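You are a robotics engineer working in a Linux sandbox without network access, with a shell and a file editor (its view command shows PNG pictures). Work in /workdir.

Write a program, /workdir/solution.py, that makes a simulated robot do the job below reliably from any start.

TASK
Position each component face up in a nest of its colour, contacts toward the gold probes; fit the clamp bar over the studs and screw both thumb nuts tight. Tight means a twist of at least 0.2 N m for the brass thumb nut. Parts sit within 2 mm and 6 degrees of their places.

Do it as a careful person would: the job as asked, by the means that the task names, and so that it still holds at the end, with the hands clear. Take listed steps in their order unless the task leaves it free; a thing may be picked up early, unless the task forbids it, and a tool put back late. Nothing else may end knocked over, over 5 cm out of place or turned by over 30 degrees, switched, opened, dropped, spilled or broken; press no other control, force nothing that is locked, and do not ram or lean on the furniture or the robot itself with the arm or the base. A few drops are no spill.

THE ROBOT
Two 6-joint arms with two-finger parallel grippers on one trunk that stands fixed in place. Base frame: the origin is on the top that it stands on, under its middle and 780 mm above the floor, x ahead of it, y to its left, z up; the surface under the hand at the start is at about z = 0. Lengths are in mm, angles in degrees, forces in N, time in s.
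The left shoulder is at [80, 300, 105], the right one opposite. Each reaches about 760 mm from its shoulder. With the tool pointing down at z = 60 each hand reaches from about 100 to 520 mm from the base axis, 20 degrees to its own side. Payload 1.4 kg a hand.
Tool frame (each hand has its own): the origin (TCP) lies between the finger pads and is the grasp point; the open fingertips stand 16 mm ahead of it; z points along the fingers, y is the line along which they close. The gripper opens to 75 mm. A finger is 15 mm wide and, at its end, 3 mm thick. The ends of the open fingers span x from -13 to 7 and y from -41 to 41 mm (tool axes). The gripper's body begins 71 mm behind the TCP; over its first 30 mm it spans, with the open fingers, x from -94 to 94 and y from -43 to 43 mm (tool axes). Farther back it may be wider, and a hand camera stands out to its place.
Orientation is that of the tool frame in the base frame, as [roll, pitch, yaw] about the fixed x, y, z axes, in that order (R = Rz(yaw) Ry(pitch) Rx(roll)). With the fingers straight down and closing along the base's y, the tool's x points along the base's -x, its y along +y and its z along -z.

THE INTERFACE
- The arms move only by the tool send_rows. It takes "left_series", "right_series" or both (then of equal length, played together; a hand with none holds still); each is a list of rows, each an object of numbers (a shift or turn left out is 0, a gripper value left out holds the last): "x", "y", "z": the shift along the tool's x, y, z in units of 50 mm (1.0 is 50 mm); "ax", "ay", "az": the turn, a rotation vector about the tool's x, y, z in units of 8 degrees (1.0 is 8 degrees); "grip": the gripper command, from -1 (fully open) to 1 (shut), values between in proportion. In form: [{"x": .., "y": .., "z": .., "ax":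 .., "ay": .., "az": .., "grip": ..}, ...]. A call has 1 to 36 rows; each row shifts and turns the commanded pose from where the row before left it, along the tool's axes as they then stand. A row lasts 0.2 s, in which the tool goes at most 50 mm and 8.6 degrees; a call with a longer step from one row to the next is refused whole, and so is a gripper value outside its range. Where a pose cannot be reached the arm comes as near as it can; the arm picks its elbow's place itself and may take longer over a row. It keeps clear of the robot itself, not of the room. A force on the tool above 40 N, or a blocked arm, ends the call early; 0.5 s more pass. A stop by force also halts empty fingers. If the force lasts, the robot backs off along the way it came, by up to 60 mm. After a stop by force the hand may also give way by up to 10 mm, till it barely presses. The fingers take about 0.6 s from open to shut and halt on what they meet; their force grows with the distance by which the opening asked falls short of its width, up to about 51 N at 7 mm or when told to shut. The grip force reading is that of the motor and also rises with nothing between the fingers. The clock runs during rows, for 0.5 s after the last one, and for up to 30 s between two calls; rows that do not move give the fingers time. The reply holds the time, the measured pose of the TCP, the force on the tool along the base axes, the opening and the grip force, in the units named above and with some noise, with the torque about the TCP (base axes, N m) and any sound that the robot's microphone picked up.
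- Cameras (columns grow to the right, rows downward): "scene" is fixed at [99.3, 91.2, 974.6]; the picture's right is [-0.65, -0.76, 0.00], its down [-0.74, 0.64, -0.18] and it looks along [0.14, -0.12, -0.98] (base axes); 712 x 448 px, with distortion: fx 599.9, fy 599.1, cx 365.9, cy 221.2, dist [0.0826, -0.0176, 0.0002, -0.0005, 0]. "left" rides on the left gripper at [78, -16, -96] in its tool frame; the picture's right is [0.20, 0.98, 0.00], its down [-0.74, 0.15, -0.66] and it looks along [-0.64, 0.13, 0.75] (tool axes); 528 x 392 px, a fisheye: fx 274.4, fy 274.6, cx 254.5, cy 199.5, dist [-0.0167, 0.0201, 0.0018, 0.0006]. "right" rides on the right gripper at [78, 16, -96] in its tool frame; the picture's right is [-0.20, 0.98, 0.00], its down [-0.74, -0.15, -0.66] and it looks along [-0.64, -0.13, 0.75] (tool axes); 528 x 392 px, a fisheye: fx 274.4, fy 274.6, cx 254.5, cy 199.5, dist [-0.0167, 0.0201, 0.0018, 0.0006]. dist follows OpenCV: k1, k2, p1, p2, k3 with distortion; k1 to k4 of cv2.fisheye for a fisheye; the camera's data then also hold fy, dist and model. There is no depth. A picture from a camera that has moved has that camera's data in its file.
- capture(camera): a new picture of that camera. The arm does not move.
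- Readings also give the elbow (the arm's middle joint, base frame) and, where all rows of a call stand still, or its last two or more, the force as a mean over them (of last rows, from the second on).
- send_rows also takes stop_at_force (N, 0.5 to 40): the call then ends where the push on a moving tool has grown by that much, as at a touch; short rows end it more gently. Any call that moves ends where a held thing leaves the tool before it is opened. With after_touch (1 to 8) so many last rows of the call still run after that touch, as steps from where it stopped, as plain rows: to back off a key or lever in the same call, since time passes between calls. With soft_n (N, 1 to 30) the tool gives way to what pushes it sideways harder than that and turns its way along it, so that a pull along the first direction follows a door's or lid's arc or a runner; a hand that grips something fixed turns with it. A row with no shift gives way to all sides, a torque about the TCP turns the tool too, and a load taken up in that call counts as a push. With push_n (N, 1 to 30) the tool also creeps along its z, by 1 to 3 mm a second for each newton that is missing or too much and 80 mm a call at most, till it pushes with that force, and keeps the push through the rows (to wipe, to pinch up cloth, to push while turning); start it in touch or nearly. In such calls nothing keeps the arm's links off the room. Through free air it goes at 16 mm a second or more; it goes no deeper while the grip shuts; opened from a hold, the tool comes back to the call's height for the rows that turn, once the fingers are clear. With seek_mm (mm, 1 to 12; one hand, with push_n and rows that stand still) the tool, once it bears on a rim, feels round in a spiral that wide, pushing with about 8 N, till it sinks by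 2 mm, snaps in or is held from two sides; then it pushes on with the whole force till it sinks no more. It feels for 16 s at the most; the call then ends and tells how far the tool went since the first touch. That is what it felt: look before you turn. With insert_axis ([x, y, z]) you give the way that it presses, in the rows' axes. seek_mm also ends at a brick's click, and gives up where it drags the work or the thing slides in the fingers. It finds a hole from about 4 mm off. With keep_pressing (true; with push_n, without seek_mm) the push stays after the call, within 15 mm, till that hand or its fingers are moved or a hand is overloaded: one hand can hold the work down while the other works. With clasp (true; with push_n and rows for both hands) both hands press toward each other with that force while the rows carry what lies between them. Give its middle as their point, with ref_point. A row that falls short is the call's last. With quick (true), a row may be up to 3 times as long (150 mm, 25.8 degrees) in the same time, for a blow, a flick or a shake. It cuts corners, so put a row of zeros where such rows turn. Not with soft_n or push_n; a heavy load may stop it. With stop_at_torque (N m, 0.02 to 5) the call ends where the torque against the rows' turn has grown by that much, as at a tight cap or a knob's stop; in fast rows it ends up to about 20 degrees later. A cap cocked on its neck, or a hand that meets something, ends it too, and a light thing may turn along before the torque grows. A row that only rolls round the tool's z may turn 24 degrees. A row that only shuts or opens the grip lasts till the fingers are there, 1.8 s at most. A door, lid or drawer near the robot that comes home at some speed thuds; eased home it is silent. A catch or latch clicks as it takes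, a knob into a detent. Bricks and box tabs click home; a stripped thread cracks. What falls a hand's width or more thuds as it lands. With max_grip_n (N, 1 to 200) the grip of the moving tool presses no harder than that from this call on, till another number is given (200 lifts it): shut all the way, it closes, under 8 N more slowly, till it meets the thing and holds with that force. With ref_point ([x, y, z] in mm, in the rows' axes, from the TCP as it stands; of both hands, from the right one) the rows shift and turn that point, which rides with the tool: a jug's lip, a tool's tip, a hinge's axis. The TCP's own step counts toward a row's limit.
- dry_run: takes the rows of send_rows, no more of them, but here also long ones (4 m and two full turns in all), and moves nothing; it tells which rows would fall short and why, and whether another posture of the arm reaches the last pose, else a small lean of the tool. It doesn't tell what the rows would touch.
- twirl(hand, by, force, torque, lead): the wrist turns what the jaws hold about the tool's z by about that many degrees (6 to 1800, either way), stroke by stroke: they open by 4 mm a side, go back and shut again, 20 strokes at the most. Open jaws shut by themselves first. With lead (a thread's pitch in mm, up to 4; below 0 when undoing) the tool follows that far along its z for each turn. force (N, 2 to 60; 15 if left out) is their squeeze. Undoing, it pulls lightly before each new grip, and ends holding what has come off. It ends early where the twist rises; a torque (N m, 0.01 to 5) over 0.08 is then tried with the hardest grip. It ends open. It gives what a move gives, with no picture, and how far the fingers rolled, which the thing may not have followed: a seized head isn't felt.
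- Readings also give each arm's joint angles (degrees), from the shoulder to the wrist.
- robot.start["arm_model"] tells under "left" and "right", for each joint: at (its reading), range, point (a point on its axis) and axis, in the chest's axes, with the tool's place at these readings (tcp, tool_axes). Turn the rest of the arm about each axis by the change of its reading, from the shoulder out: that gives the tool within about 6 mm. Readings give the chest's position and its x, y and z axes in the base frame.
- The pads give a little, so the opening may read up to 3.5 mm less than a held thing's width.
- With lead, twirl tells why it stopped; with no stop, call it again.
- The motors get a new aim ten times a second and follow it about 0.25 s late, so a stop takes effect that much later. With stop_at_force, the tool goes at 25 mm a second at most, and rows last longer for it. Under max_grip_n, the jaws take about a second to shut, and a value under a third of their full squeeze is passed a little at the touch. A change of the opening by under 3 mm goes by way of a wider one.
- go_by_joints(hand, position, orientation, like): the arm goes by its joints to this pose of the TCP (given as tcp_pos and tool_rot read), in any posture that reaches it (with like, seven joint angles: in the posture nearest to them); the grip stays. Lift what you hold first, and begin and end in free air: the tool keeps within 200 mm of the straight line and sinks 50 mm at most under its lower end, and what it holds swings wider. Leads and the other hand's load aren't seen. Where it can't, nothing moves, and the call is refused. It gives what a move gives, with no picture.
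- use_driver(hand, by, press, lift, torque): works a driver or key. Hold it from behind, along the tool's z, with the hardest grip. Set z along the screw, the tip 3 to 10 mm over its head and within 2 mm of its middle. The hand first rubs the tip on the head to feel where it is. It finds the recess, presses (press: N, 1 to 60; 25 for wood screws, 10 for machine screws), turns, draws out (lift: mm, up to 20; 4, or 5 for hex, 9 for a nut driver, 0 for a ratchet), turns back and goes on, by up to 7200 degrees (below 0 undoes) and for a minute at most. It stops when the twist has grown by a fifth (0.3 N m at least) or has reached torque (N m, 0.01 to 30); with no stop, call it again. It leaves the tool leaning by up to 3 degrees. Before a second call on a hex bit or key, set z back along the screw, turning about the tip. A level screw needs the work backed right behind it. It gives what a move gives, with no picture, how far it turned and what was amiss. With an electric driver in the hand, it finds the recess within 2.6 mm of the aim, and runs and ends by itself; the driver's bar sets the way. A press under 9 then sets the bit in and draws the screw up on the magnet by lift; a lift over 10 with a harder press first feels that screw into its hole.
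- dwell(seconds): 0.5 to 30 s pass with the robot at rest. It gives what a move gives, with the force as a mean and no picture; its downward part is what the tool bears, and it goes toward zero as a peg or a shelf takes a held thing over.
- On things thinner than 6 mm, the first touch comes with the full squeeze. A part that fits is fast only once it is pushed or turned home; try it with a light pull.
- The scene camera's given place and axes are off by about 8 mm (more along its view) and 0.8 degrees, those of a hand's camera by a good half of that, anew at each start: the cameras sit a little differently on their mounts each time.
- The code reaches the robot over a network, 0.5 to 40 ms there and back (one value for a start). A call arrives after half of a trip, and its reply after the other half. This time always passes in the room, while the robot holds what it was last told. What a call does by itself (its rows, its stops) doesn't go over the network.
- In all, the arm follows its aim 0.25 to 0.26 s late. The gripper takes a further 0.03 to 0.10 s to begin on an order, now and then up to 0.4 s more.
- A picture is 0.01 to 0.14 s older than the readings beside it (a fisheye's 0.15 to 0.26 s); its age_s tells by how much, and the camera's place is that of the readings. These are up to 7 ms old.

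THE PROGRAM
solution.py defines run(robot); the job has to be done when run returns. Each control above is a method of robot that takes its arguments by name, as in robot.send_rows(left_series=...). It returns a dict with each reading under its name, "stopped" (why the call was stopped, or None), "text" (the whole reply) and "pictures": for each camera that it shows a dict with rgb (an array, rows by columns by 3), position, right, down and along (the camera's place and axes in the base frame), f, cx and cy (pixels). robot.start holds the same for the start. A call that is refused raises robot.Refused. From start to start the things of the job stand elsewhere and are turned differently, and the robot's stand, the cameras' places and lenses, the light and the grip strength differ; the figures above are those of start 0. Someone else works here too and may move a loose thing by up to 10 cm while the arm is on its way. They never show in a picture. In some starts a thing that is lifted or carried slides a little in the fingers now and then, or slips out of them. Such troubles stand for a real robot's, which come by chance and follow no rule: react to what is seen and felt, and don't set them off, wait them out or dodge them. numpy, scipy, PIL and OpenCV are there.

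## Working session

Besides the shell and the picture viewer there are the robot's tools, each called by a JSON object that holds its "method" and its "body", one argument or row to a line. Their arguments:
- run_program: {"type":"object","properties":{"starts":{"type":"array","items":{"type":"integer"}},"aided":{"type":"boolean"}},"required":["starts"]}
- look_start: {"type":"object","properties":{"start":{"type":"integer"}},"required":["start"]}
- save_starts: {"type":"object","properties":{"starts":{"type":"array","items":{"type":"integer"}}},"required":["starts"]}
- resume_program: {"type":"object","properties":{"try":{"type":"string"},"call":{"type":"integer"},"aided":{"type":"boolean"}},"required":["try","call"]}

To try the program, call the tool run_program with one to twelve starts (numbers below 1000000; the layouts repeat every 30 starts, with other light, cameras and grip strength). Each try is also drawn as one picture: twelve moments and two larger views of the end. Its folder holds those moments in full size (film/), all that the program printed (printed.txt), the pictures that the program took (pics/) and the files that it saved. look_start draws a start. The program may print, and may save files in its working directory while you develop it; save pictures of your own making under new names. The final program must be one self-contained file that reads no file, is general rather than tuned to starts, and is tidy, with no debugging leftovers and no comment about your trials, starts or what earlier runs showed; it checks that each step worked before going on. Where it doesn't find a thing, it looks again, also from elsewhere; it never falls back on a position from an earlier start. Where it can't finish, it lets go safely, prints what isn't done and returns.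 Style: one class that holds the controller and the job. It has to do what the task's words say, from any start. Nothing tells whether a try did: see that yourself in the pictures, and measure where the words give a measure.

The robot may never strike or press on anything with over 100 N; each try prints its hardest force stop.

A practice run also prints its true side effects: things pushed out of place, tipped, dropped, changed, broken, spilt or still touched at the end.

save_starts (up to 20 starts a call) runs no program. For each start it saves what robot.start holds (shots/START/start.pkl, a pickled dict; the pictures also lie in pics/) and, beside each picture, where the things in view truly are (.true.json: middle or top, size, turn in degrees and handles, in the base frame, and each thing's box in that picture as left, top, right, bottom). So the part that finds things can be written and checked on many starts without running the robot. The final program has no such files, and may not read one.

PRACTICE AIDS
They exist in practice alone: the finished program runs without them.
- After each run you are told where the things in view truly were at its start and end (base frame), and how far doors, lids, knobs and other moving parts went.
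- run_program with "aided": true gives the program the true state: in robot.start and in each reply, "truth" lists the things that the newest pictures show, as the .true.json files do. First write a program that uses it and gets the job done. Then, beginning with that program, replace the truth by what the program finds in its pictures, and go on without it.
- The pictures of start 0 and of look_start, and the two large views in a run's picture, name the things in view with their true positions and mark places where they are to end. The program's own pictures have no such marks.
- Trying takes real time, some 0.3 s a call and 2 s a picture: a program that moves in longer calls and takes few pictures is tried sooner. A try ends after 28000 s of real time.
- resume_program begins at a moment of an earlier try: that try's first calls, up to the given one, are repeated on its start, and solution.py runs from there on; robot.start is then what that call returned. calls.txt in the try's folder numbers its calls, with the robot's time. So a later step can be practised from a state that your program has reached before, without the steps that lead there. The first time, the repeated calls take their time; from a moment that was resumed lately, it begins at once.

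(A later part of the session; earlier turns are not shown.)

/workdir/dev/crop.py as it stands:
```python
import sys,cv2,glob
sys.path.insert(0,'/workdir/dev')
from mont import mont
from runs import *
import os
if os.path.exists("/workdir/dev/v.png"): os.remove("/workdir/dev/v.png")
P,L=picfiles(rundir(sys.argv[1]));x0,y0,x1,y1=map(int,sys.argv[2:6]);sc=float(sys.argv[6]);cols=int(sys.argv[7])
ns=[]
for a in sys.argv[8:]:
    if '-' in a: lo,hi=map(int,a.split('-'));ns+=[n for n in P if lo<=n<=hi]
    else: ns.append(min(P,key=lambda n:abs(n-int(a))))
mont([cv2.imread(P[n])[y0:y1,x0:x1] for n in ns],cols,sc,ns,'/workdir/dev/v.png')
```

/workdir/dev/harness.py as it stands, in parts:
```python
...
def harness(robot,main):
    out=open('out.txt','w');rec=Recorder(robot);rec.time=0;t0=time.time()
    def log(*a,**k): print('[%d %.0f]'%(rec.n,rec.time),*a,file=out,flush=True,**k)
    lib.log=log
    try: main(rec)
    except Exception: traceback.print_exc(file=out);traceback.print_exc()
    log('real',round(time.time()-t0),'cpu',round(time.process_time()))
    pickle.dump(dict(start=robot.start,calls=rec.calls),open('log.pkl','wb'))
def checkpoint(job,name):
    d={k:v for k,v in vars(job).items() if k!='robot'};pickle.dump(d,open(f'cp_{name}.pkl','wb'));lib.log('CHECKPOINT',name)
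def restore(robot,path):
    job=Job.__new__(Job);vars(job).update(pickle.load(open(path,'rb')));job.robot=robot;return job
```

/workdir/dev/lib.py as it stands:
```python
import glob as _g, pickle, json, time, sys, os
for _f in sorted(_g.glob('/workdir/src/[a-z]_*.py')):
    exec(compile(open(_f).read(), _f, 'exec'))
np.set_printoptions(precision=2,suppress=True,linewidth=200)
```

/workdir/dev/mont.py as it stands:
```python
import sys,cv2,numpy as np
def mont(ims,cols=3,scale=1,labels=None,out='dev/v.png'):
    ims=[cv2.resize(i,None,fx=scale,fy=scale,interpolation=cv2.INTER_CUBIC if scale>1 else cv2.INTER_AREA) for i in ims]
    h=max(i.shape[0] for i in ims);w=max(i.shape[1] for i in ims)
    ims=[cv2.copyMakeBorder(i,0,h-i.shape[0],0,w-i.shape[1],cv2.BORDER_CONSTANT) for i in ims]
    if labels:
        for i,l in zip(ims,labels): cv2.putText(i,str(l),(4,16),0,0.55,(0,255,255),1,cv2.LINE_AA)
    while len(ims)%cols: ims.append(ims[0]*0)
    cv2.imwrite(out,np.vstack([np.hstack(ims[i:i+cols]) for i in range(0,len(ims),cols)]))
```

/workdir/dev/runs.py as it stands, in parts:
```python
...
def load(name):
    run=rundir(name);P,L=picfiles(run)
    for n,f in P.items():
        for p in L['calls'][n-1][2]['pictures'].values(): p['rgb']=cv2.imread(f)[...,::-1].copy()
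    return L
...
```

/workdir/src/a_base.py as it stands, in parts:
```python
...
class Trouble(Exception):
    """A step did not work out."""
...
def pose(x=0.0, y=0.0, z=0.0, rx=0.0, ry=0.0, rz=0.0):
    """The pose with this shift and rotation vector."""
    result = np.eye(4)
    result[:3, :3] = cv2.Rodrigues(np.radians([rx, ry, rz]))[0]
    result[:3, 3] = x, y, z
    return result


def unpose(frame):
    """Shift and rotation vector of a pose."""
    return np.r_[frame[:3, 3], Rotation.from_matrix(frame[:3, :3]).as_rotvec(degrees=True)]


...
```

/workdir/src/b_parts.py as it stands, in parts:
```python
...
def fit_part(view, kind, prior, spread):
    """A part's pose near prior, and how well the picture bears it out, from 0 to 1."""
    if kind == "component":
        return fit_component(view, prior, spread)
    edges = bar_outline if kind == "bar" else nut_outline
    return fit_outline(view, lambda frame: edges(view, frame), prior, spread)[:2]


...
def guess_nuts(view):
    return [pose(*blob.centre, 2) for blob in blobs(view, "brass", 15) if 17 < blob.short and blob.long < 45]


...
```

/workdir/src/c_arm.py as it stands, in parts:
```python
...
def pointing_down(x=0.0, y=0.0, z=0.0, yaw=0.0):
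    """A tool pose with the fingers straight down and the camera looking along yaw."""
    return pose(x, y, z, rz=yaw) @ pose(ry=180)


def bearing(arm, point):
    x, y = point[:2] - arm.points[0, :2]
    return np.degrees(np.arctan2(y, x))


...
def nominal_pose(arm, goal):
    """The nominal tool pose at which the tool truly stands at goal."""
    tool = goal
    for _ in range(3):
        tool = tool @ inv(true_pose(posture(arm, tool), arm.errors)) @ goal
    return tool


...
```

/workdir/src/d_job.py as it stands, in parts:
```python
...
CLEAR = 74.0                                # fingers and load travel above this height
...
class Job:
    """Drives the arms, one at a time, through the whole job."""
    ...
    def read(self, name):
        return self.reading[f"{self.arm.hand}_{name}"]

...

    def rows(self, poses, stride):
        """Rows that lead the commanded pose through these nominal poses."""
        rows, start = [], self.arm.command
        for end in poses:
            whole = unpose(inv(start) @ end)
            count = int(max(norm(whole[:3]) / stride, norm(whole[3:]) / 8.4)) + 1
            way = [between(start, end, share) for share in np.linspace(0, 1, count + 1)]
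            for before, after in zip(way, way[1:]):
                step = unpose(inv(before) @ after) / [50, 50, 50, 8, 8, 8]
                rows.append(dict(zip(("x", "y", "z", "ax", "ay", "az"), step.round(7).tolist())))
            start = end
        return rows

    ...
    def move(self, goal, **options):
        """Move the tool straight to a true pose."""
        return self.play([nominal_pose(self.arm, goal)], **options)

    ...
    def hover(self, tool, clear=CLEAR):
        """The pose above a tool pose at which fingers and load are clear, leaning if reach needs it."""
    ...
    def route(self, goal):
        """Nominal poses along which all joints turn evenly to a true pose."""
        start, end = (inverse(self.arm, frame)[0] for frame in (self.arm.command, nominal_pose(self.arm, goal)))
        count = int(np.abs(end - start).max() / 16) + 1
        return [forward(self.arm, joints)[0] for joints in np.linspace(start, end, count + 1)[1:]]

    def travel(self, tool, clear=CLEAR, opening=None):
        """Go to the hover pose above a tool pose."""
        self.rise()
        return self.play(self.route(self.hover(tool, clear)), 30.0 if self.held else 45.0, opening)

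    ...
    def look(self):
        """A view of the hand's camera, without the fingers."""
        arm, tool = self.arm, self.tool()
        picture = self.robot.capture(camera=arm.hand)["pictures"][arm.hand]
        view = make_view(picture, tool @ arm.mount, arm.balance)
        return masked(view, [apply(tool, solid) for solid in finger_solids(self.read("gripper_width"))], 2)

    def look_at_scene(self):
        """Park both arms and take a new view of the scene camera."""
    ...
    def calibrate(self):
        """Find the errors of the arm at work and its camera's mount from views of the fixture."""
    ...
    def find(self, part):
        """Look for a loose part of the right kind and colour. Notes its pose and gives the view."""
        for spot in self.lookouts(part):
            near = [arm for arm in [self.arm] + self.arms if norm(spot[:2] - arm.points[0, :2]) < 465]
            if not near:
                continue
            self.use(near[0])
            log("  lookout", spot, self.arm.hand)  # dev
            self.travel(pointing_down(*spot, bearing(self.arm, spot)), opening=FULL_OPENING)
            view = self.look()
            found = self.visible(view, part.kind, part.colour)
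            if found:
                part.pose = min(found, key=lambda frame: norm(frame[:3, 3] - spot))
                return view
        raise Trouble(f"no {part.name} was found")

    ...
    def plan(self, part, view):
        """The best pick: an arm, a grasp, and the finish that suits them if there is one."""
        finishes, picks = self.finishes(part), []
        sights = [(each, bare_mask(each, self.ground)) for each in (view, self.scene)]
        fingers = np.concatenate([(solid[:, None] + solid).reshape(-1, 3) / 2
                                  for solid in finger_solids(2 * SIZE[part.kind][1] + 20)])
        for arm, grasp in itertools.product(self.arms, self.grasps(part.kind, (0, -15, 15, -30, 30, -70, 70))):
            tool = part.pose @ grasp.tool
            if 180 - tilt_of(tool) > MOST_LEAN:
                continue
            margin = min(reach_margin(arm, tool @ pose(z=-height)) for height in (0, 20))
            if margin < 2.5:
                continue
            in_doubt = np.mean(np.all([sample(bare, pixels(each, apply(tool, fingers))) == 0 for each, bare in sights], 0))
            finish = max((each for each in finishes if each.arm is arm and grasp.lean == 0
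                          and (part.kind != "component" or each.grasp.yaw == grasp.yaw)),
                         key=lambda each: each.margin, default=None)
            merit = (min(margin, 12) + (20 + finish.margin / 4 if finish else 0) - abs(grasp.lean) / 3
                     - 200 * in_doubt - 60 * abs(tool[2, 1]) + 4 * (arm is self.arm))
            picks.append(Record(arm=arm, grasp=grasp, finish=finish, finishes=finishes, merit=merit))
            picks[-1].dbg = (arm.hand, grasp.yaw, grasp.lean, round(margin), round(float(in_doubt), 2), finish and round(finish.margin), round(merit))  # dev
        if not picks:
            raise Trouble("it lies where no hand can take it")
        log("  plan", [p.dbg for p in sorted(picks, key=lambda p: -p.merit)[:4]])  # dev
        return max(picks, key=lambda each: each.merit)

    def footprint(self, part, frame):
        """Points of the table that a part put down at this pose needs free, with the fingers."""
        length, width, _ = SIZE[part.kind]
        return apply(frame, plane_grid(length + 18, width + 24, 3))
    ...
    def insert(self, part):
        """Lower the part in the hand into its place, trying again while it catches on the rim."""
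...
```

```bash
cd /workdir && sed -n '24,$p' runs/010_start0/out.txt | cut -c1-900
```

```text
[23 28] CHECKPOINT cal
[23 28]   lookout [353.58 132.76   4.47] left
[25 34]    cand [351.91 134.78   1.52   0.67   0.26  90.67] 1.0
[25 34]   plan [('left', 0, 0, 3, 0.18, 16, -6), ('left', 180, 0, 30, 0.23, 16, -7), ('right', 0, -15, 17, 0.13, None, -20), ('left', 0, 15, 10, 0.17, None, -26)]
[27 38]   pick 23.5 [351.03 135.56   0.47   0.72  -0.45  90.58] 1.0 [  0.78  -0.49 -70.42  -0.62   0.44   0.37]
[29 40]   pick 9.5 [350.   134.53   0.31   0.79  -0.43  90.38] 0.92 [ -1.64   0.29 -27.03   0.65   0.82  -0.18]
[31 41]   pick 0.0 [350.26 134.91   0.83   0.88  -0.35  90.55] 0.9 [-1.4   0.08 -9.9   0.36  0.85 -0.09]
[32 42]    settle [ 0.31 -0.78  0.56  0.04  0.07  0.01]
[33 43]   width 39.4 50.9
[33 43] CHECKPOINT barheld
[36 48]    in hand [-0.3   0.46 -0.08  0.07 -0.85  0.21] [-0.3   0.46 -0.08  0.07 -0.85  0.21] 0.835 39.4
[36 48]    fixture [-1.94  0.41 -0.02  0.03 -0.02 -0.26] 1.0 106
[38 49]    in hand [ 0.08  0.03 -0.08  0.29  0.    0.01] [ 0.08  0.03 -0.08  0.29  0.    0.01] 0.857 39.4
[38 49]    fixture [-1.97  0.16 -0.13  0.02  0.08 -0.21] 1.0 105
[39 50]    at 6.0 [ 0.34  0.51 28.65  0.68 -0.07  0.02]
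[40 50]    in hand [-0.06 -0.01  0.05  0.16 -0.04 -0.  ] [-0.06 -0.01  0.05  0.16 -0.04 -0.  ] 0.813 39.4
[40 50]    fixture [-0.34 -0.05  0.2   0.15  0.01 -0.04] 0.92 87
[41 51]    at 3.5 [-0.76  0.62 27.34 -0.07  0.04 -0.12]
[42 52]    at 1.5 [ 0.18  0.04 27.13 -0.17  0.04 -0.12]
[43 53]    pressed [-0.4   0.3  20.23 -0.28  0.03  0.08] [-1.0, 0.1, -1.9]
[44 53]    in hand [ 0.04 -0.03 -0.   -0.12  0.02 -0.  ] [ 0.04 -0.03 -0.   -0.12  0.02 -0.  ] 0.846 39.4
[44 53]    fixture [-0.91  0.15  0.21  0.13 -0.01  0.06] 0.98 124
[44 53]    seen [ 0.23  0.06 20.22 -0.38  0.07 -0.01]
[45 54] [ 0.53  0.28 14.42 -0.48  0.07 -0.01] [0.8, -0.1, -1.4]
[46 56] [-0.    0.81  6.92 -0.58  0.07 -0.  ] [-0.1, 0.0, -0.6]
[47 57] [ 0.48  1.    0.13 -0.58  0.07  0.1 ] [-0.6, -0.8, 0.8]
[48 57]    in hand [-0.88 -0.03  0.13 -0.01 -0.3  -0.04] [-0.88 -0.03  0.13 -0.01 -0.3  -0.04] 0.648 39.4
[50 59] CHECKPOINT bar
[51 59]    fixture [-0.62  0.17 -0.17  0.01 -0.04 -0.01] 0.98 170
[51 59] risen [-0.68  0.73 -0.04 -0.03 -0.54 -0.06] 0.8035714285714286
[51 59]   lookout [174.79 237.38   1.82] left
[53 64] STOP None ["left hand out of reach, approached as far as the arm can: row 12 (row 12: the arm would meet the robot's body; short by 5.0 mm and 1.0 degrees)"]
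[54 64]    cand [409.75  96.27  -1.99  13.58  21.17   2.23] 0.44
[54 64]    cand [219.84 179.68   1.54   1.65   2.57   6.31] 0.95
[54 64]    cand [172.48 239.52   1.07   1.28   0.69  -8.37] 0.73
[54 64]   plan [('left', 0, 0, 26, 0.0, 10, 37), ('left', 330, 0, 26, 0.01, 10, 36), ('left', 30, 0, 24, 0.0, 10, 36), ('left', 240, 0, 18, 0.01, 10, 35)]
[57 68]   pick 25.5 [174.56 240.1   -5.38   1.05   1.66  -8.31] 0.72 [  2.29  -1.11 -72.85   0.02  -1.24   0.57]
[58 69] STOP None ["left hand out of reach, approached as far as the arm can: row 3 (row 3: the arm would meet the robot's body; short by 4.0 mm and 0.0 degrees)"]
[59 69]   pick 11.5 [176.29 238.45  -5.8   -0.12   0.95  -8.28] 0.89 [  3.96   1.66 -31.83  -0.89  -1.03  -0.29]
[60 70] STOP None ["left hand out of reach, approached as far as the arm can: row 1 (row 1: the arm would meet the robot's body; short by 10.0 mm and 0.0 degrees)"]
[61 70]   pick 0.0 [175.36 239.02  -5.32  -0.01   1.15  -8.3 ] 0.92 [  2.9    1.55 -31.26  -0.79  -1.23  -0.42]
[62 71] STOP None ["left hand out of reach, approached as far as the arm can: row 1 (row 1: the arm would meet the robot's body; short by 16.0 mm and 0.0 degrees)"]
[62 71]    settle [  1.83   1.64 -31.28  -0.7   -0.08  -0.41]
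[63 72] STOP None ["left hand out of reach, approached as far as the arm can: row 1 (row 1: the arm would meet the robot's body; short by 22.0 mm and 1.0 degrees)"]
[63 72]    settle [  1.93   1.62 -31.29  -0.69   0.02  -0.41]
[64 72] STOP None ["left hand out of reach, approached as far as the arm can: row 1 (row 1: the arm would meet the robot's body; short by 22.0 mm and 1.0 degrees)"]
[64 72]    settle [  1.93   1.62 -31.19  -0.69   0.02  -0.41]
[65 73] STOP None ["left hand out of reach, approached as far as the arm can: row 1 (row 1: the arm would meet the robot's body; short by 22.0 mm and 1.0 degrees)"]
[66 75]   width 0.0 39.4
Traceback (most recent call last):
  File "/workdir/dev/harness.py", line 22, in harness
    try: main(rec)
         ~~~~^^^^^
  File "solution.py", line 16, in main
    j.fetch(p);checkpoint(j,'nutheld')
    ~~~~~~~^^^
  File "/workdir/src/d_job.py", line 440, in fetch
    self.pick(part, pick.grasp.tool)
    ~~~~~~~~~^^^^^^^^^^^^^^^^^^^^^^^
  File "/workdir/src/d_job.py", line 356, in pick
    self.check_hold()
    ~~~~~~~~~~~~~~~^^
  File "/workdir/src/d_job.py", line 361, in check_hold
    raise Trouble("it is not in the fingers")
lib.Trouble: it is not in the fingers
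[66 75] real 67 cpu 6
```

```bash
cd /workdir && cp solution.py dev/exp_nut.py && cat > solution.py <<'EOF'
import sys
sys.path.insert(0,'/workdir/dev')
from harness import *
def main(robot):
    log=lib.log
    j=Job(robot);arm=j.arm;base=arm.points[0,:2]
    def dry(poses):
        way=[arm.command]+poses
        rows=[dict(zip(("x","y","z","ax","ay","az"),(unpose(inv(a)@b)/[50,50,50,8,8,8]).tolist())) for a,b in zip(way,way[1:])]
        return robot.dry_run(left_series=rows)
    res={}
    rs=np.arange(240,64,-5)
    for b in(-80,-35,10,60):
      for z in(15,45,90):
        for lean in ((0,-20,15) if b==-35 else (0,)):
          for yaw in(-110,-90,-60,-30,0,30,60,90,110):
            r=dry([pose(*base,rz=b)@pose(q,0,z,ry=lean)@pointing_down(yaw=yaw) for q in rs])
            res[b,z,lean,yaw]=r
            if len(res)<3: log(r)
    pickle.dump(res,open('dry.pkl','wb'))
    res={}
    for y in(-100,-50,0,50,100):
      for z in(40,90):
        for yaw in(-110,-90,-60,-30,0,30,60,90,110):
            res[y,z,yaw]=dry([pointing_down(x,y,z,yaw+bearing(arm,np.array([x,y]))) for x in np.arange(220,44,-5)])
    pickle.dump(res,open('dry2.pkl','wb'))
def run(robot): harness(robot,main)
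EOF
```

```text
(no output)
```

{"method": "run_program", "body": {
  "starts": [0],
  "aided": true
}}

```text
start 0: the program ran to its end; ended at 10 s after 252 calls; force stops 0; side effects: none; picture: runs/011_start0/film.png
truly, at the start (base frame, mm): test fixture middle [195.0, -64.0, 28.0], turned -155.0 degrees; red component middle [162.0, 88.0, 7.0], turned -66.0 degrees; blue component middle [266.0, 123.0, 7.0], turned 92.0 degrees; yellow component middle [419.0, 104.0, 3.0], turned -121.0 degrees; blue component middle [282.0, 189.0, 7.0], turned 135.0 degrees; yellow component middle [335.0, -41.0, 3.0], turned 7.0 degrees; red component middle [343.0, 32.0, 3.0], turned 76.0 degrees; clamp bar middle [340.0, 148.0, 9.0], turned -90.0 degrees; brass thumb nut middle [209.0, 194.0, 13.0], turned 56.0 degrees; brass thumb nut middle [163.0, 253.0, 9.0], turned 4.0 degrees; second near bristle tuft middle [414.0, -238.0, 115.0], turned to -0.0 degrees (shut 0.0, open 50.0); finished component middle [308.0, -375.0, 27.0], turned -89.0 degrees; second near bristle tips middle [414.0, -238.0, 147.0], slid to -0.0 (shut 0.0, open 28.0); finished component middle [351.0, -375.0, 27.0], turned -90.0 degrees; parts scale tare button middle [464.0, 345.0, 19.0], slid to -0.0 (shut 0.0, open 2.0); good bin middle [310.0, 310.0, 30.0], turned -88.0 degrees
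truly, at the end (base frame, mm): test fixture middle [195.0, -64.0, 28.0], turned -155.0 degrees; red component middle [162.0, 88.0, 7.0], turned -66.0 degrees; blue component middle [266.0, 123.0, 7.0], turned 92.0 degrees; yellow component middle [419.0, 104.0, 3.0], turned -121.0 degrees; blue component middle [282.0, 189.0, 7.0], turned 135.0 degrees; yellow component middle [335.0, -41.0, 3.0], turned 7.0 degrees; red component middle [343.0, 32.0, 3.0], turned 76.0 degrees; clamp bar middle [340.0, 148.0, 9.0], turned -90.0 degrees; brass thumb nut middle [209.0, 194.0, 13.0], turned 56.0 degrees; brass thumb nut middle [163.0, 253.0, 9.0], turned 4.0 degrees; second near bristle tuft middle [414.0, -238.0, 115.0], turned to -0.0 degrees (shut 0.0, open 50.0); finished component middle [308.0, -375.0, 27.0], turned -89.0 degrees; second near bristle tips middle [414.0, -238.0, 147.0], slid to -0.0 (shut 0.0, open 28.0); finished component middle [351.0, -375.0, 27.0], turned -90.0 degrees; parts scale tare button middle [464.0, 345.0, 19.0], slid to -0.0 (shut 0.0, open 2.0); good bin middle [310.0, 310.0, 30.0], turned -88.0 degrees
truly, parts that move: second near bristle tuft turns from 0 (shut) to 50 (open) degrees: -0 at the start, -0 to -0 on the way, -0 at the end; second near bristle tips slides from 0 (shut) to 28 (open) mm: -0 at the start, -0 to -0 on the way, -0 at the end; parts scale tare button slides from 0 (shut) to 2 (open) mm: -0 at the start, -0 to -0 on the way, -0 at the end
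```

```bash
cd /workdir && cut -c1-1800 runs/011_start0/out.txt | head -5
```

```text
[1 0] {'stopped': None, 'text': 'left hand would fall short: row 1, 2, 3, 4, 5, 6, 7, 8, 9, 10, 11, 12, 13, 14, 15, 16, 17, 18, 19, 20, 21, 22, 23, 24, 25, 26, 27, 28, 29, 30, 31, 32, 33, 34, 35, 36 (row 1: joint 6 at its end (1 is at the shoulder); short by 180.0 mm and 77.0 degrees; no clear posture reaches the last pose from here)', 'left hand would fall short': 'row 1, 2, 3, 4, 5, 6, 7, 8, 9, 10, 11, 12, 13, 14, 15, 16, 17, 18, 19, 20, 21, 22, 23, 24, 25, 26, 27, 28, 29, 30, 31, 32, 33, 34, 35, 36 (row 1: joint 6 at its end (1 is at the shoulder); short by 180.0 mm and 77.0 degrees; no clear posture reaches the last pose from here)', 'truth': [{'name': 'test fixture', 'centre': [195.0, -64.0, 28.0], 'size': [184.0, 104.0, 57.0], 'yaw': -155.0, 'tilt': 0, 'foot_top_z': [0.0, 57.0]}, {'name': 'red component', 'centre': [162.0, 88.0, 7.0], 'size': [24.0, 26.0, 6.0], 'yaw': -66.0, 'tilt': 0, 'foot_top_z': [4.0, 11.0]}, {'name': 'blue component', 'centre': [266.0, 123.0, 7.0], 'size': [24.0, 26.0, 6.0], 'yaw': 92.0, 'tilt': 0, 'foot_top_z': [4.0, 11.0]}, {'name': 'yellow component', 'centre': [419.0, 104.0, 3.0], 'size': [24.0, 26.0, 6.0], 'yaw': -121.0, 'tilt': 0, 'foot_top_z': [0.0, 7.0]}, {'name': 'blue component', 'centre': [282.0, 189.0, 7.0], 'size': [24.0, 26.0, 6.0], 'yaw': 135.0, 'tilt': 0, 'foot_top_z': [4.0, 11.0]}, {'name': 'yellow component', 'centre': [335.0, -41.0, 3.0], 'size': [24.0, 26.0, 6.0], 'yaw': 7.0, 'tilt': 0, 'foot_top_z': [0.0, 7.0]}, {'name': 'red component', 'centre': [343.0, 32.0, 3.0], 'size': [24.0, 26.0, 6.0], 'yaw': 76.0, 'tilt': 0, 'foot_top_z': [0.0, 7.0]}, {'name': 'clamp bar', 'centre': [340.0, 148.0, 9.0], 'size': [176.0, 40.0, 10.0], 'yaw': -90.0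, 'tilt': 0, 'foot_top_z': [4.0, 14.0]}, {'name': 'brass thumb nut', 'centre': [209.0, 
[2 0] {'stopped': None, 'text': "left hand would fall short: row 1, 2, 3, 4, 5, 6, 7, 8, 9, 10, 11, 12, 13, 14, 15, 16, 17, 18, 19, 20, 21, 22, 23, 24, 25, 26, 27, 28, 29, 30, 31, 32, 33, 34, 35, 36 (row 1: the arm would meet the robot's body; short by 14.0 mm and 6.0 degrees; no clear posture reaches the last pose from here)", 'left hand would fall short': "row 1, 2, 3, 4, 5, 6, 7, 8, 9, 10, 11, 12, 13, 14, 15, 16, 17, 18, 19, 20, 21, 22, 23, 24, 25, 26, 27, 28, 29, 30, 31, 32, 33, 34, 35, 36 (row 1: the arm would meet the robot's body; short by 14.0 mm and 6.0 degrees; no clear posture reaches the last pose from here)", 'truth': [{'name': 'test fixture', 'centre': [195.0, -64.0, 28.0], 'size': [184.0, 104.0, 57.0], 'yaw': -155.0, 'tilt': 0, 'foot_top_z': [0.0, 57.0]}, {'name': 'red component', 'centre': [162.0, 88.0, 7.0], 'size': [24.0, 26.0, 6.0], 'yaw': -66.0, 'tilt': 0, 'foot_top_z': [4.0, 11.0]}, {'name': 'blue component', 'centre': [266.0, 123.0, 7.0], 'size': [24.0, 26.0, 6.0], 'yaw': 92.0, 'tilt': 0, 'foot_top_z': [4.0, 11.0]}, {'name': 'yellow component', 'centre': [419.0, 104.0, 3.0], 'size': [24.0, 26.0, 6.0], 'yaw': -121.0, 'tilt': 0, 'foot_top_z': [0.0, 7.0]}, {'name': 'blue component', 'centre': [282.0, 189.0, 7.0], 'size': [24.0, 26.0, 6.0], 'yaw': 135.0, 'tilt': 0, 'foot_top_z': [4.0, 11.0]}, {'name': 'yellow component', 'centre': [335.0, -41.0, 3.0], 'size': [24.0, 26.0, 6.0], 'yaw': 7.0, 'tilt': 0, 'foot_top_z': [0.0, 7.0]}, {'name': 'red component', 'centre': [343.0, 32.0, 3.0], 'size': [24.0, 26.0, 6.0], 'yaw': 76.0, 'tilt': 0, 'foot_top_z': [0.0, 7.0]}, {'name': 'clamp bar', 'centre': [340.0, 148.0, 9.0], 'size': [176.0, 40.0, 10.0], 'yaw': -90.0, 'tilt': 0, 'foot_top_z':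 [4.0, 14.0]}, {'name': 'brass thumb nut', 'centre': [209.0, 194.0, 13.0], 's
[252 0] real 58 cpu 2
```

```bash
cd /workdir && cat > dev/dry.py <<'EOF'
import sys;sys.path.insert(0,'/workdir/dev')
from lib import *
import re
run=sys.argv[1]
res=pickle.load(open(run+'/dry.pkl','rb'))
def first(r,rs):
    t=r.get('left hand would fall short')
    if not t: return '  ok   '
    n=int(re.search(r'row (\d+)',t).group(1));why=re.search(r'\(row \d+: ([^;]*)',t).group(1)
    return '%3d %s'%(rs[n-1],'bod' if 'body' in why else 'j'+why[6]+' ' if why.startswith('joint') else why[-3:])
ks=list(res)
for i in range(0,len(ks),9): print(ks[i][:3],*[first(res[k],np.arange(240,64,-5)) for k in ks[i:i+9]],sep=' | ')
res=pickle.load(open(run+'/dry2.pkl','rb'))
ks=list(res)
for i in range(0,len(ks),9): print(ks[i][:2],*[first(res[k],np.arange(220,44,-5)) for k in ks[i:i+9]],sep=' | ')
print(set(re.sub(r'[\d.]+','#',re.sub(r'(\d+, )+','',r['text'])) for r in res.values()))
EOF
python3 dev/dry.py runs/011_start0
```

```text
(-80, 15, 0) | 240 j6  | 240 bod | 240 bod | 240 bod | 160 bod | 105 bod | 145 bod | 165 bod | 165 bod
(-80, 45, 0) | 240 j6  | 240 bod | 150 bod | 240 bod | 150 bod | 105 bod | 140 bod | 155 bod | 155 bod
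(-80, 90, 0) | 240 j6  | 110 bod | 105 bod |  95 bod | 110 bod |  80 bod | 105 bod | 115 bod | 120 bod
(-35, 15, 0) | 155 bod | 140 bod | 120 bod | 150 bod | 160 bod | 105 bod | 110 bod | 125 bod | 135 bod
(-35, 15, -20) | 185 bod | 160 bod | 145 bod | 185 bod | 195 bod | 145 bod | 115 bod | 130 bod | 140 bod
(-35, 15, 15) | 120 bod | 120 bod | 105 bod | 125 bod | 130 bod |   ok    |  95 bod | 105 bod | 115 bod
(-35, 45, 0) | 135 bod | 125 bod | 115 bod | 145 bod | 150 bod |  80 bod | 115 bod | 125 bod | 135 bod
(-35, 45, -20) | 160 bod | 140 bod | 130 bod | 185 bod | 195 bod | 130 bod | 135 bod | 145 bod | 155 bod
(-35, 45, 15) | 115 bod | 105 bod | 105 bod | 110 bod | 115 bod |  65 bod | 100 bod | 105 bod | 115 bod
(-35, 90, 0) | 120 bod | 110 bod | 105 bod |  95 bod | 110 bod |  80 bod | 105 bod | 110 bod | 120 bod
(-35, 90, -20) | 150 bod | 135 bod | 130 bod | 160 bod | 165 bod |  90 bod | 125 bod | 135 bod | 150 bod
(-35, 90, 15) | 110 bod | 105 bod | 100 bod |  80 bod |  90 bod |  80 bod | 100 bod | 105 bod | 110 bod
(10, 15, 0) | 135 bod | 120 bod | 110 bod | 150 bod | 160 bod | 105 bod | 110 bod | 125 bod | 135 bod
(10, 45, 0) | 135 bod | 125 bod | 115 bod | 145 bod | 150 bod |  80 bod | 115 bod | 125 bod | 135 bod
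(10, 90, 0) | 120 bod | 110 bod | 105 bod |  95 bod | 110 bod |  80 bod | 105 bod | 110 bod | 120 bod
(60, 15, 0) | 150 bod | 145 bod | 110 bod | 150 bod | 160 bod | 130 bod | 145 bod | 150 bod | 170 bod
(60, 45, 0) | 135 bod | 130 bod | 115 bod | 145 bod | 150 bod | 125 bod | 135 bod | 140 bod | 145 bod
(60, 90, 0) | 120 bod | 110 bod | 105 bod |  95 bod | 110 bod |  80 bod | 105 bod | 110 bod | 120 bod
(-100, 40) |  95 bod |   ok    |   ok    |   ok    |   ok    |  50 bod |   ok    |   ok    |   ok   
(-100, 90) |  65 bod |   ok    |   ok    |   ok    | 220 j4  |   ok    |   ok    |   ok    |   ok   
(-50, 40) | 110 bod | 130 bod |  85 bod |  80 bod |  70 bod |  70 bod |  85 bod |  55 bod |  70 bod
(-50, 90) |  80 bod | 100 bod |  60 bod |  55 bod |   ok    |  45 bod |  70 bod |   ok    |  45 bod
(0, 40) | 110 bod | 120 bod | 130 bod | 100 bod |  95 bod |  85 bod |  95 bod |  80 bod |  55 bod
(0, 90) |  85 bod |  90 bod | 105 bod |  75 bod |  70 bod |  65 bod |  70 bod |  70 bod |   ok   
(50, 40) | 125 bod | 105 bod | 125 bod | 110 bod |  85 bod |  80 bod |  70 bod |  85 bod |  80 bod
(50, 90) | 100 bod |  85 bod |  80 bod |  90 bod |  60 bod |  55 bod |  50 bod |  65 bod |  70 bod
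(100, 40) |   ok    |  95 bod |  75 bod |  45 bod |  80 bod |  50 bod |   ok    |   ok    |   ok   
(100, 90) |   ok    |   ok    |  50 bod |   ok    |  60 bod |   ok    |   ok    |   ok    |   ok   
{"left hand would fall short: row # (row #: the arm would meet the robot's body; short by # mm and # degrees; another posture of the arm reaches the last pose)", "left hand would fall short: row # (row #: the arm would meet the robot's body; short by # mm and # degrees; no clear posture reaches the last pose from here; it does with the tool turned by [#-#] degrees about the base axes)", "left hand would fall short: row # (row #: the arm would meet the robot's body; short by # mm and # degrees; no clear posture reaches the last pose from here; it does with the tool turned by [-#-#] degrees about the base axes)", 'left hand would fall short: row # (row #: joint # at its end (# is at the shoulder); short by # mm and # degrees; another posture of the arm reaches the last pose)', "left hand would fall short: row # (row #: the arm would meet the robot's body; short by # mm and # degrees; no clear posture reaches the last pose from here; it does with the tool turned by [-#] degrees about the base axes)", "left hand would fall short: row # (row #: the arm would meet the robot's body; short by # mm and # degrees; no clear posture reaches the last pose from here; it does with the tool turned by [#] degrees about the base axes)", "left hand would fall short: row # (row #: the arm would meet the robot's body; short by # mm and # degrees; no clear posture reaches the last pose from here)", 'every row is in reach'}
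```

```bash
cd /workdir && python3 - <<'EOF'
import re
p='src/d_job.py';s=open(p).read()
s=s.replace('''    def rows(self, poses, stride):
        """Rows that lead the commanded pose through these nominal poses."""
        rows, start = [], self.arm.command
        for end in poses:
            whole = unpose(inv(start) @ end)
            count = int(max(norm(whole[:3]) / stride, norm(whole[3:]) / 8.4)) + 1''','''    def rows(self, poses, stride, turn=8.4):
        """Rows that lead the commanded pose through these nominal poses."""
        rows, start = [], self.arm.command
        for end in poses:
            whole = unpose(inv(start) @ end)
            count = int(max(norm(whole[:3]) / stride, norm(whole[3:]) / turn)) + 1''')
s=s.replace('''    def travel(self, tool, clear=CLEAR, opening=None):''','''    def can_go(self, tools):
        """Whether the arm keeps clear of the robot on its way to these true poses, from above."""
        way = self.route(self.hover(tools[0])) + [nominal_pose(self.arm, tool) for tool in tools]
        reply = self.robot.dry_run(**{self.arm.hand + "_series": self.rows(way, 500, 60)})
        log("   dry", reply["text"][:150])  # dev
        return "fall short" not in reply["text"]

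    def travel(self, tool, clear=CLEAR, opening=None):''')
s=s.replace('''            self.travel(pointing_down(*spot, bearing(self.arm, spot)), opening=FULL_OPENING)
''','''            base = self.arm.points[0, :2]
            self.travel(pose(*base, rz=bearing(self.arm, spot)) @ pointing_down(max(norm(spot[:2] - base), 160)),
                        opening=FULL_OPENING)
''')
s=s.replace('''        if not picks:
            raise Trouble("it lies where no hand can take it")
        log("  plan", [p.dbg for p in sorted(picks, key=lambda p: -p.merit)[:4]])  # dev
        return max(picks, key=lambda each: each.merit)
''','''        log("  plan", [p.dbg for p in sorted(picks, key=lambda p: -p.merit)[:4]])  # dev
        for pick in sorted(picks, key=lambda each: -each.merit):
            if pick.arm is not self.arm or self.can_go([part.pose @ pick.grasp.tool]):
                return pick
        raise Trouble("it lies where no hand can take it")
''')
open(p,'w').write(s)
s=open('dev/exp_nut.py').read()
a=s.index("    j=Job(robot)");b=s.index("    v=j.look();F=")
s=s[:a]+"    j=restore(robot,'/workdir/runs/010_start0/cp_bar.pkl');j.reading=robot.start;p=j.fitted[0]\n"+s[b:]
s=s.replace("log(j.reading['text'])","log(j.reading['stopped'],[l for l in j.reading['text'].split('\\n') if not l.startswith(('right','chest'))])")
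open('solution.py','w').write(s)
EOF
```

```text
(no output)
```

{"method": "resume_program", "body": {
  "try": "010_start0",
  "call": 50,
  "aided": true
}}

```text
start 0: the program ran to its end; ended at 68 s after 16 calls; force stops 0; side effects: none; picture: runs/012_start0/film.png
truly, at the start (base frame, mm): test fixture middle [195.0, -64.0, 28.0], turned -155.0 degrees; red component middle [162.0, 88.0, 7.0], turned -66.0 degrees; blue component middle [266.0, 123.0, 7.0], turned 92.0 degrees; yellow component middle [419.0, 104.0, 3.0], turned -121.0 degrees; blue component middle [282.0, 189.0, 7.0], turned 135.0 degrees; yellow component middle [335.0, -41.0, 3.0], turned 7.0 degrees; red component middle [343.0, 32.0, 3.0], turned 76.0 degrees; clamp bar middle [340.0, 148.0, 9.0], turned -90.0 degrees; brass thumb nut middle [209.0, 194.0, 13.0], turned 56.0 degrees; brass thumb nut middle [163.0, 253.0, 9.0], turned 4.0 degrees; second near bristle tuft middle [414.0, -238.0, 115.0], turned to -0.0 degrees (shut 0.0, open 50.0); finished component middle [308.0, -375.0, 27.0], turned -89.0 degrees; second near bristle tips middle [414.0, -238.0, 147.0], slid to -0.0 (shut 0.0, open 28.0); finished component middle [351.0, -375.0, 27.0], turned -90.0 degrees; parts scale tare button middle [464.0, 345.0, 19.0], slid to -0.0 (shut 0.0, open 2.0); good bin middle [310.0, 310.0, 30.0], turned -88.0 degrees
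truly, at the end (base frame, mm): test fixture middle [195.0, -64.0, 28.0], turned -155.0 degrees; red component middle [162.0, 88.0, 7.0], turned -66.0 degrees; blue component middle [266.0, 123.0, 7.0], turned 92.0 degrees; yellow component middle [419.0, 104.0, 3.0], turned -121.0 degrees; blue component middle [282.0, 189.0, 7.0], turned 135.0 degrees; yellow component middle [335.0, -41.0, 3.0], turned 7.0 degrees; red component middle [343.0, 32.0, 3.0], turned 76.0 degrees; clamp bar middle [194.0, -64.0, 38.0], turned -155.0 degrees; brass thumb nut middle [209.0, 194.0, 13.0], turned 56.0 degrees; brass thumb nut middle [163.0, 253.0, 9.0], turned 4.0 degrees; parts mat middle [250.0, 148.0, 2.0], turned -90.0 degrees; good bin middle [310.0, 310.0, 30.0], turned -88.0 degrees; finished component middle [265.0, -441.0, 10.0], turned -89.0 degrees; hex key middle [175.0, -640.0, 3.0], turned -75.0 degrees; upper front blister tray middle [287.0, -441.0, 26.0], turned -90.0 degrees; blister tray middle [287.0, -441.0, 9.0], turned -90.0 degrees
truly, parts that move: second near bristle tuft turns from 0 (shut) to 50 (open) degrees: -0 at the start, -0 to -0 on the way, -0 at the end; second near bristle tips slides from 0 (shut) to 28 (open) mm: -0 at the start, -0 to -0 on the way, -0 at the end; parts scale tare button slides from 0 (shut) to 2 (open) mm: -0 at the start, -0 to -0 on the way, -0 at the end; first near bristle tuft turns from 0 (shut) to 50 (open) degrees: 0 at the start, 0 to 0 on the way, 0 at the end; first near bristle tips slides from 0 (shut) to 28 (open) mm: -0 at the start, -0 to -0 on the way, -0 at the end
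Traceback (most recent call last):
  File "/workdir/dev/harness.py", line 22, in harness
    try: main(rec)
         ~~~~^^^^^
  File "solution.py", line 10, in main
    j.fetch(p);checkpoint(j,'nutheld')
    ~~~~~~~^^^
  File "/workdir/src/d_job.py", line 450, in fetch
    self.pick(part, pick.grasp.tool)
    ~~~~~~~~~^^^^^^^^^^^^^^^^^^^^^^^
  File "/workdir/src/d_job.py", line 357, in pick
    raise Trouble("it is no longer where it was seen")
lib.Trouble: it is no longer where it was seen
```

```bash
cd /workdir && cut -c1-1000 runs/012_start0/out.txt
```

```text
[1 0]    fixture [-0.64  0.38  0.05  0.   -0.05 -0.01] 0.98 170
[1 0] risen [-0.67  0.7  -0.06 -0.35 -0.54 -0.06] 0.8125
[1 0]   lookout [174.79 237.38   1.82] left
[4 64]    cand [414.97  96.49  -2.25  14.3   23.26   3.37] 0.42
[4 64]    cand [220.36 180.41   2.31   1.96   0.14   8.64] 0.92
[4 64]    cand [175.89 238.88   1.6    0.48 -11.15  -4.74] 0.95
[4 64]   plan [('left', 0, 0, 23, 0.0, 10, 37), ('left', 30, 0, 22, 0.0, 10, 33), ('left', 210, 0, 14, 0.0, 10, 33), ('left', 330, 0, 24, 0.0, 10, 32)]
[5 64]    dry left hand would fall short: row 3 (row 3: the arm would meet the robot's body; short by 29.0 mm and 0.0 degrees; no clear posture reaches the last pos
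[6 64]    dry left hand would fall short: row 4 (row 4: the arm would meet the robot's body; short by 66.0 mm and 0.0 degrees; no clear posture reaches the last pos
[7 64]    dry left hand would fall short: row 3, 4, 5, 6, 7 (row 3: the arm would meet the robot's body; short by 3.0 mm and 8.0 degrees; no clear posture reaches t
[8 64]    dry left hand would fall short: row 2, 3 (row 2: the arm would meet the robot's body; short by 18.0 mm and 7.0 degrees; no clear posture reaches the last 
[9 64]    dry left hand would fall short: row 3, 4, 5 (row 3: the arm would meet the robot's body; short by 4.0 mm and 18.0 degrees; no clear posture reaches the la
[10 64]    dry left hand would fall short: row 4, 5, 6, 7 (row 4: the arm would meet the robot's body; short by 2.0 mm and 12.0 degrees; no clear posture reaches the
[11 64]    dry left hand would fall short: row 4, 5 (row 4: the arm would meet the robot's body; short by 4.0 mm and 22.0 degrees; no clear posture reaches the last 
[12 64]    dry left hand would fall short: row 2, 3 (row 2: the arm would meet the robot's body; short by 17.0 mm and 20.0 degrees; no clear posture reaches the last
[13 64]    dry left hand would fall short: row 3, 4 (row 3: the arm would meet the robot's body; short by 4.0 mm and 13.0 degrees; no clear posture reaches the last 
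[14 64]    dry every row is in reach
[16 68]   pick 25.5 [177.42 239.51  -3.83   1.01 -11.91  -4.72] 0.44 [  2.87   1.6  -68.9    0.67   0.67   0.78]
Traceback (most recent call last):
  File "/workdir/dev/harness.py", line 22, in harness
    try: main(rec)
         ~~~~^^^^^
  File "solution.py", line 10, in main
    j.fetch(p);checkpoint(j,'nutheld')
    ~~~~~~~^^^
  File "/workdir/src/d_job.py", line 450, in fetch
    self.pick(part, pick.grasp.tool)
    ~~~~~~~~~^^^^^^^^^^^^^^^^^^^^^^^
  File "/workdir/src/d_job.py", line 357, in pick
    raise Trouble("it is no longer where it was seen")
lib.Trouble: it is no longer where it was seen
[16 68] real 12 cpu 3
```

```bash
cd /workdir && python3 dev/crop.py 012 0 0 528 392 1 3 1-16
```

```text
(no output)
```

View /workdir/dev/v.png

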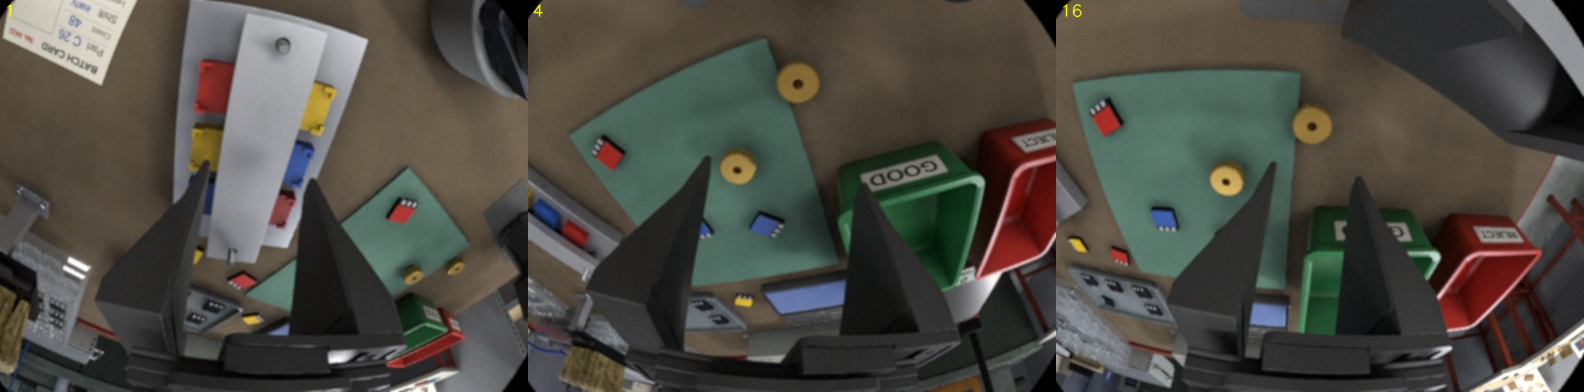

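```bash
cd /workdir && cat dev/t3.py dev/mont.py; python3 - <<'EOF'
import json,glob,numpy as np
for s in range(20):
    f=glob.glob(f'shots/{s}/pics/*scene.true.json')+glob.glob(f'shots/{s}/*scene.true.json')
    if not f: print(s,'none');continue
    T=json.load(open(f[0]));T=T if isinstance(T,list) else T.get('things',T)
    out=[]
    for t in T:
        if 'nut' in t['name'] or (t['name'].endswith('component') and 'finished' not in t['name'] and (t.get('tilt',0)>2 or np.hypot(t['centre'][0]-60,t['centre'][1]-300)<165)):
            out.append((t['name'][:5],t['centre'],t.get('tilt'),round(np.hypot(t['centre'][0]-60,t['centre'][1]-300))))
    print(s,out)
EOF
```

```text
from lib import *
from mont import mont
V=pickle.load(open('views2.pkl','rb'))
print(V[0].keys())
ims=[];lab=[]
for e in V[::5]:
    c=e['pic'];C=e['F']@inv(e['M']);v=make_view(c,C);v=make_view(c,C,white_balance(v,e['F']))
    T=json.load(open(f'../shots/{e["st"]}/pics/000_scene.true.json'))['things']
    o=[];t0=time.time()
    for kind,col,name in [('component',c,c+' component') for c in('red','yellow','blue')]+[('bar',None,'clamp bar'),('nut',None,'brass thumb nut')]:
        tt=[t for t in T if t['name']==name];oo=[]
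        for g in guess_parts(v,kind,col):
            f,sc=fit_part(v,kind,g,[5,5,3,3,3,10])
            t=min(tt,key=lambda t:norm(f[:2,3]-t['centre'][:2])) if tt else None
            if t and norm(f[:2,3]-t['centre'][:2])<20: oo.append('%.2f'%sc+('(%d)'%wrap(yaw_of(f)-t['yaw']) if kind=='component' else '')+'z%.1f'%(f[2,3]-t['foot_top_z'][0]))
            else: oo.append('X%.2f'%sc)
            if kind!='bar' and len(ims)<96:
                p=pixels(v,f[:3,3]+[0,0,6]);ims.append(cv2.getRectSubPix(c['rgb'][...,::-1].copy(),(64,64),tuple(map(float,p.round()))));lab.append(oo[-1])
        o.append(name[:3]+':'+','.join(oo))
    print(e['st'],*o,round(time.time()-t0,1))
mont(ims,12,2,lab,'v.png')
import sys,cv2,numpy as np
def mont(ims,cols=3,scale=1,labels=None,out='dev/v.png'):
    ims=[cv2.resize(i,None,fx=scale,fy=scale,interpolation=cv2.INTER_CUBIC if scale>1 else cv2.INTER_AREA) for i in ims]
    h=max(i.shape[0] for i in ims);w=max(i.shape[1] for i in ims)
    ims=[cv2.copyMakeBorder(i,0,h-i.shape[0],0,w-i.shape[1],cv2.BORDER_CONSTANT) for i in ims]
    if labels:
        for i,l in zip(ims,labels): cv2.putText(i,str(l),(4,16),0,0.55,(0,255,255),1,cv2.LINE_AA)
    while len(ims)%cols: ims.append(ims[0]*0)
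    cv2.imwrite(out,np.vstack([np.hstack(ims[i:i+cols]) for i in range(0,len(ims),cols)]))
0 [('brass', [209.0, 194.0, 13.0], 0, 183), ('brass', [163.0, 253.0, 9.0], 0, 113)]
1 [('brass', [403.0, 51.0, 9.0], 0, 424), ('brass', [302.0, 148.0, 13.0], 0, 286)]
2 [('red c', [211.0, 270.0, 7.0], 0, 154), ('brass', [227.0, 490.0, 9.0], 0, 253), ('brass', [270.0, 240.0, 11.0], 45, 218)]
3 [('red c', [162.0, 288.0, 7.0], 0, 103), ('yello', [200.0, 359.0, 7.0], 0, 152), ('brass', [216.0, 189.0, 9.0], 0, 191), ('brass', [348.0, 209.0, 9.0], 0, 302)]
4 [('blue ', [214.0, 348.0, 3.0], 0, 161), ('brass', [306.0, 261.0, 13.0], 0, 249), ('brass', [343.0, 207.0, 13.0], 0, 298)]
5 [('yello', [210.0, 346.0, 7.0], 0, 157), ('brass', [335.0, 427.0, 13.0], 0, 303), ('brass', [327.0, 314.0, 13.0], 0, 267)]
6 [('yello', [242.0, 345.0, 7.0], 16, 187), ('brass', [318.0, 322.0, 13.0], 0, 259), ('brass', [341.0, 145.0, 11.0], 48, 321)]
7 [('red c', [207.0, 50.0, 7.0], 12, 290), ('blue ', [187.0, 221.0, 7.0], 0, 150), ('yello', [170.0, 276.0, 3.0], 0, 113), ('brass', [435.0, 102.0, 9.0], 0, 424), ('brass', [289.0, 143.0, 13.0], 0, 278)]
8 [('yello', [170.0, 188.0, 7.0], 0, 157), ('brass', [269.0, 220.0, 13.0], 0, 224), ('brass', [271.0, 139.0, 13.0], 0, 265)]
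9 [('red c', [185.0, 253.0, 6.0], 10, 134), ('brass', [358.0, -17.0, 9.0], 0, 435), ('brass', [276.0, 165.0, 13.0], 0, 255)]
10 [('red c', [162.0, 338.0, 7.0], 0, 109), ('brass', [238.0, 383.0, 13.0], 0, 196), ('brass', [215.0, 472.0, 13.0], 0, 232)]
11 [('brass', [453.0, 158.0, 9.0], 0, 418), ('brass', [326.0, 207.0, 13.0], 0, 282)]
12 [('red c', [218.0, 403.0, 6.0], 10, 189), ('brass', [474.0, 260.0, 9.0], 0, 416), ('brass', [327.0, 264.0, 13.0], 0, 269)]
13 [('red c', [212.0, 338.0, 7.0], 0, 157), ('blue ', [243.0, 291.0, 6.0], 8, 183), ('brass', [319.0, 282.0, 9.0], 0, 260), ('brass', [234.0, 479.0, 13.0], 0, 250)]
14 [('red c', [212.0, 338.0, 7.0], 0, 157), ('blue ', [219.0, 294.0, 6.0], 11, 159), ('brass', [230.0, 527.0, 9.0], 0, 284), ('brass', [281.0, 336.0, 13.0], 0, 224)]
15 [('brass', [257.0, 147.0, 13.0], 0, 249), ('brass', [337.0, 207.0, 13.0], 0, 292)]
16 [('brass', [403.0, 112.0, 9.0], 0, 391), ('brass', [327.0, 268.0, 13.0], 0, 269)]
17 [('red c', [212.0, 102.0, 7.0], 16, 250), ('brass', [329.0, 192.0, 13.0], 0, 290), ('brass', [357.0, 5.0, 9.0], 0, 419)]
18 [('yello', [224.0, 307.0, 7.0], 0, 164), ('red c', [254.0, 353.0, 6.0], 9, 201), ('brass', [326.0, 230.0, 13.0], 0, 275), ('brass', [330.0, 177.0, 13.0], 0, 297)]
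19 [('yello', [213.0, 358.0, 7.0], 0, 164), ('brass', [390.0, 158.0, 9.0], 0, 359), ('brass', [337.0, 364.0, 13.0], 0, 284)]
```

```bash
cd /workdir && cat > solution.py <<'EOF'
import sys
sys.path.insert(0,'/workdir/dev')
from harness import *
def main(robot):
    log=lib.log
    j=Job(robot);j.look_at_scene();j.calibrate();checkpoint(j,'cal')
    gs=[fit_part(j.scene,'nut',g,[4,4,1,1,1,8]) for g in guess_nuts(j.scene)]
    for t in robot.start['truth']:
        if 'thumb nut' not in t['name']: continue
        g,q=min(gs,key=lambda g:norm(g[0][:2,3]-t['centre'][:2]));log(t,unpose(g),q)
        spot=g[:3,3];b=bearing(j.arm,spot)
        for yaw in((-90,-45,0,45,90) if t['tilt']>5 else (30,)):
            j.travel(pointing_down(*spot,b+yaw),opening=39);j.look()
            for z in(62,48):
                j.move(pointing_down(*spot[:2],z,b+yaw));j.look()
def run(robot): harness(robot,main)
EOF
```

```text
(no output)
```

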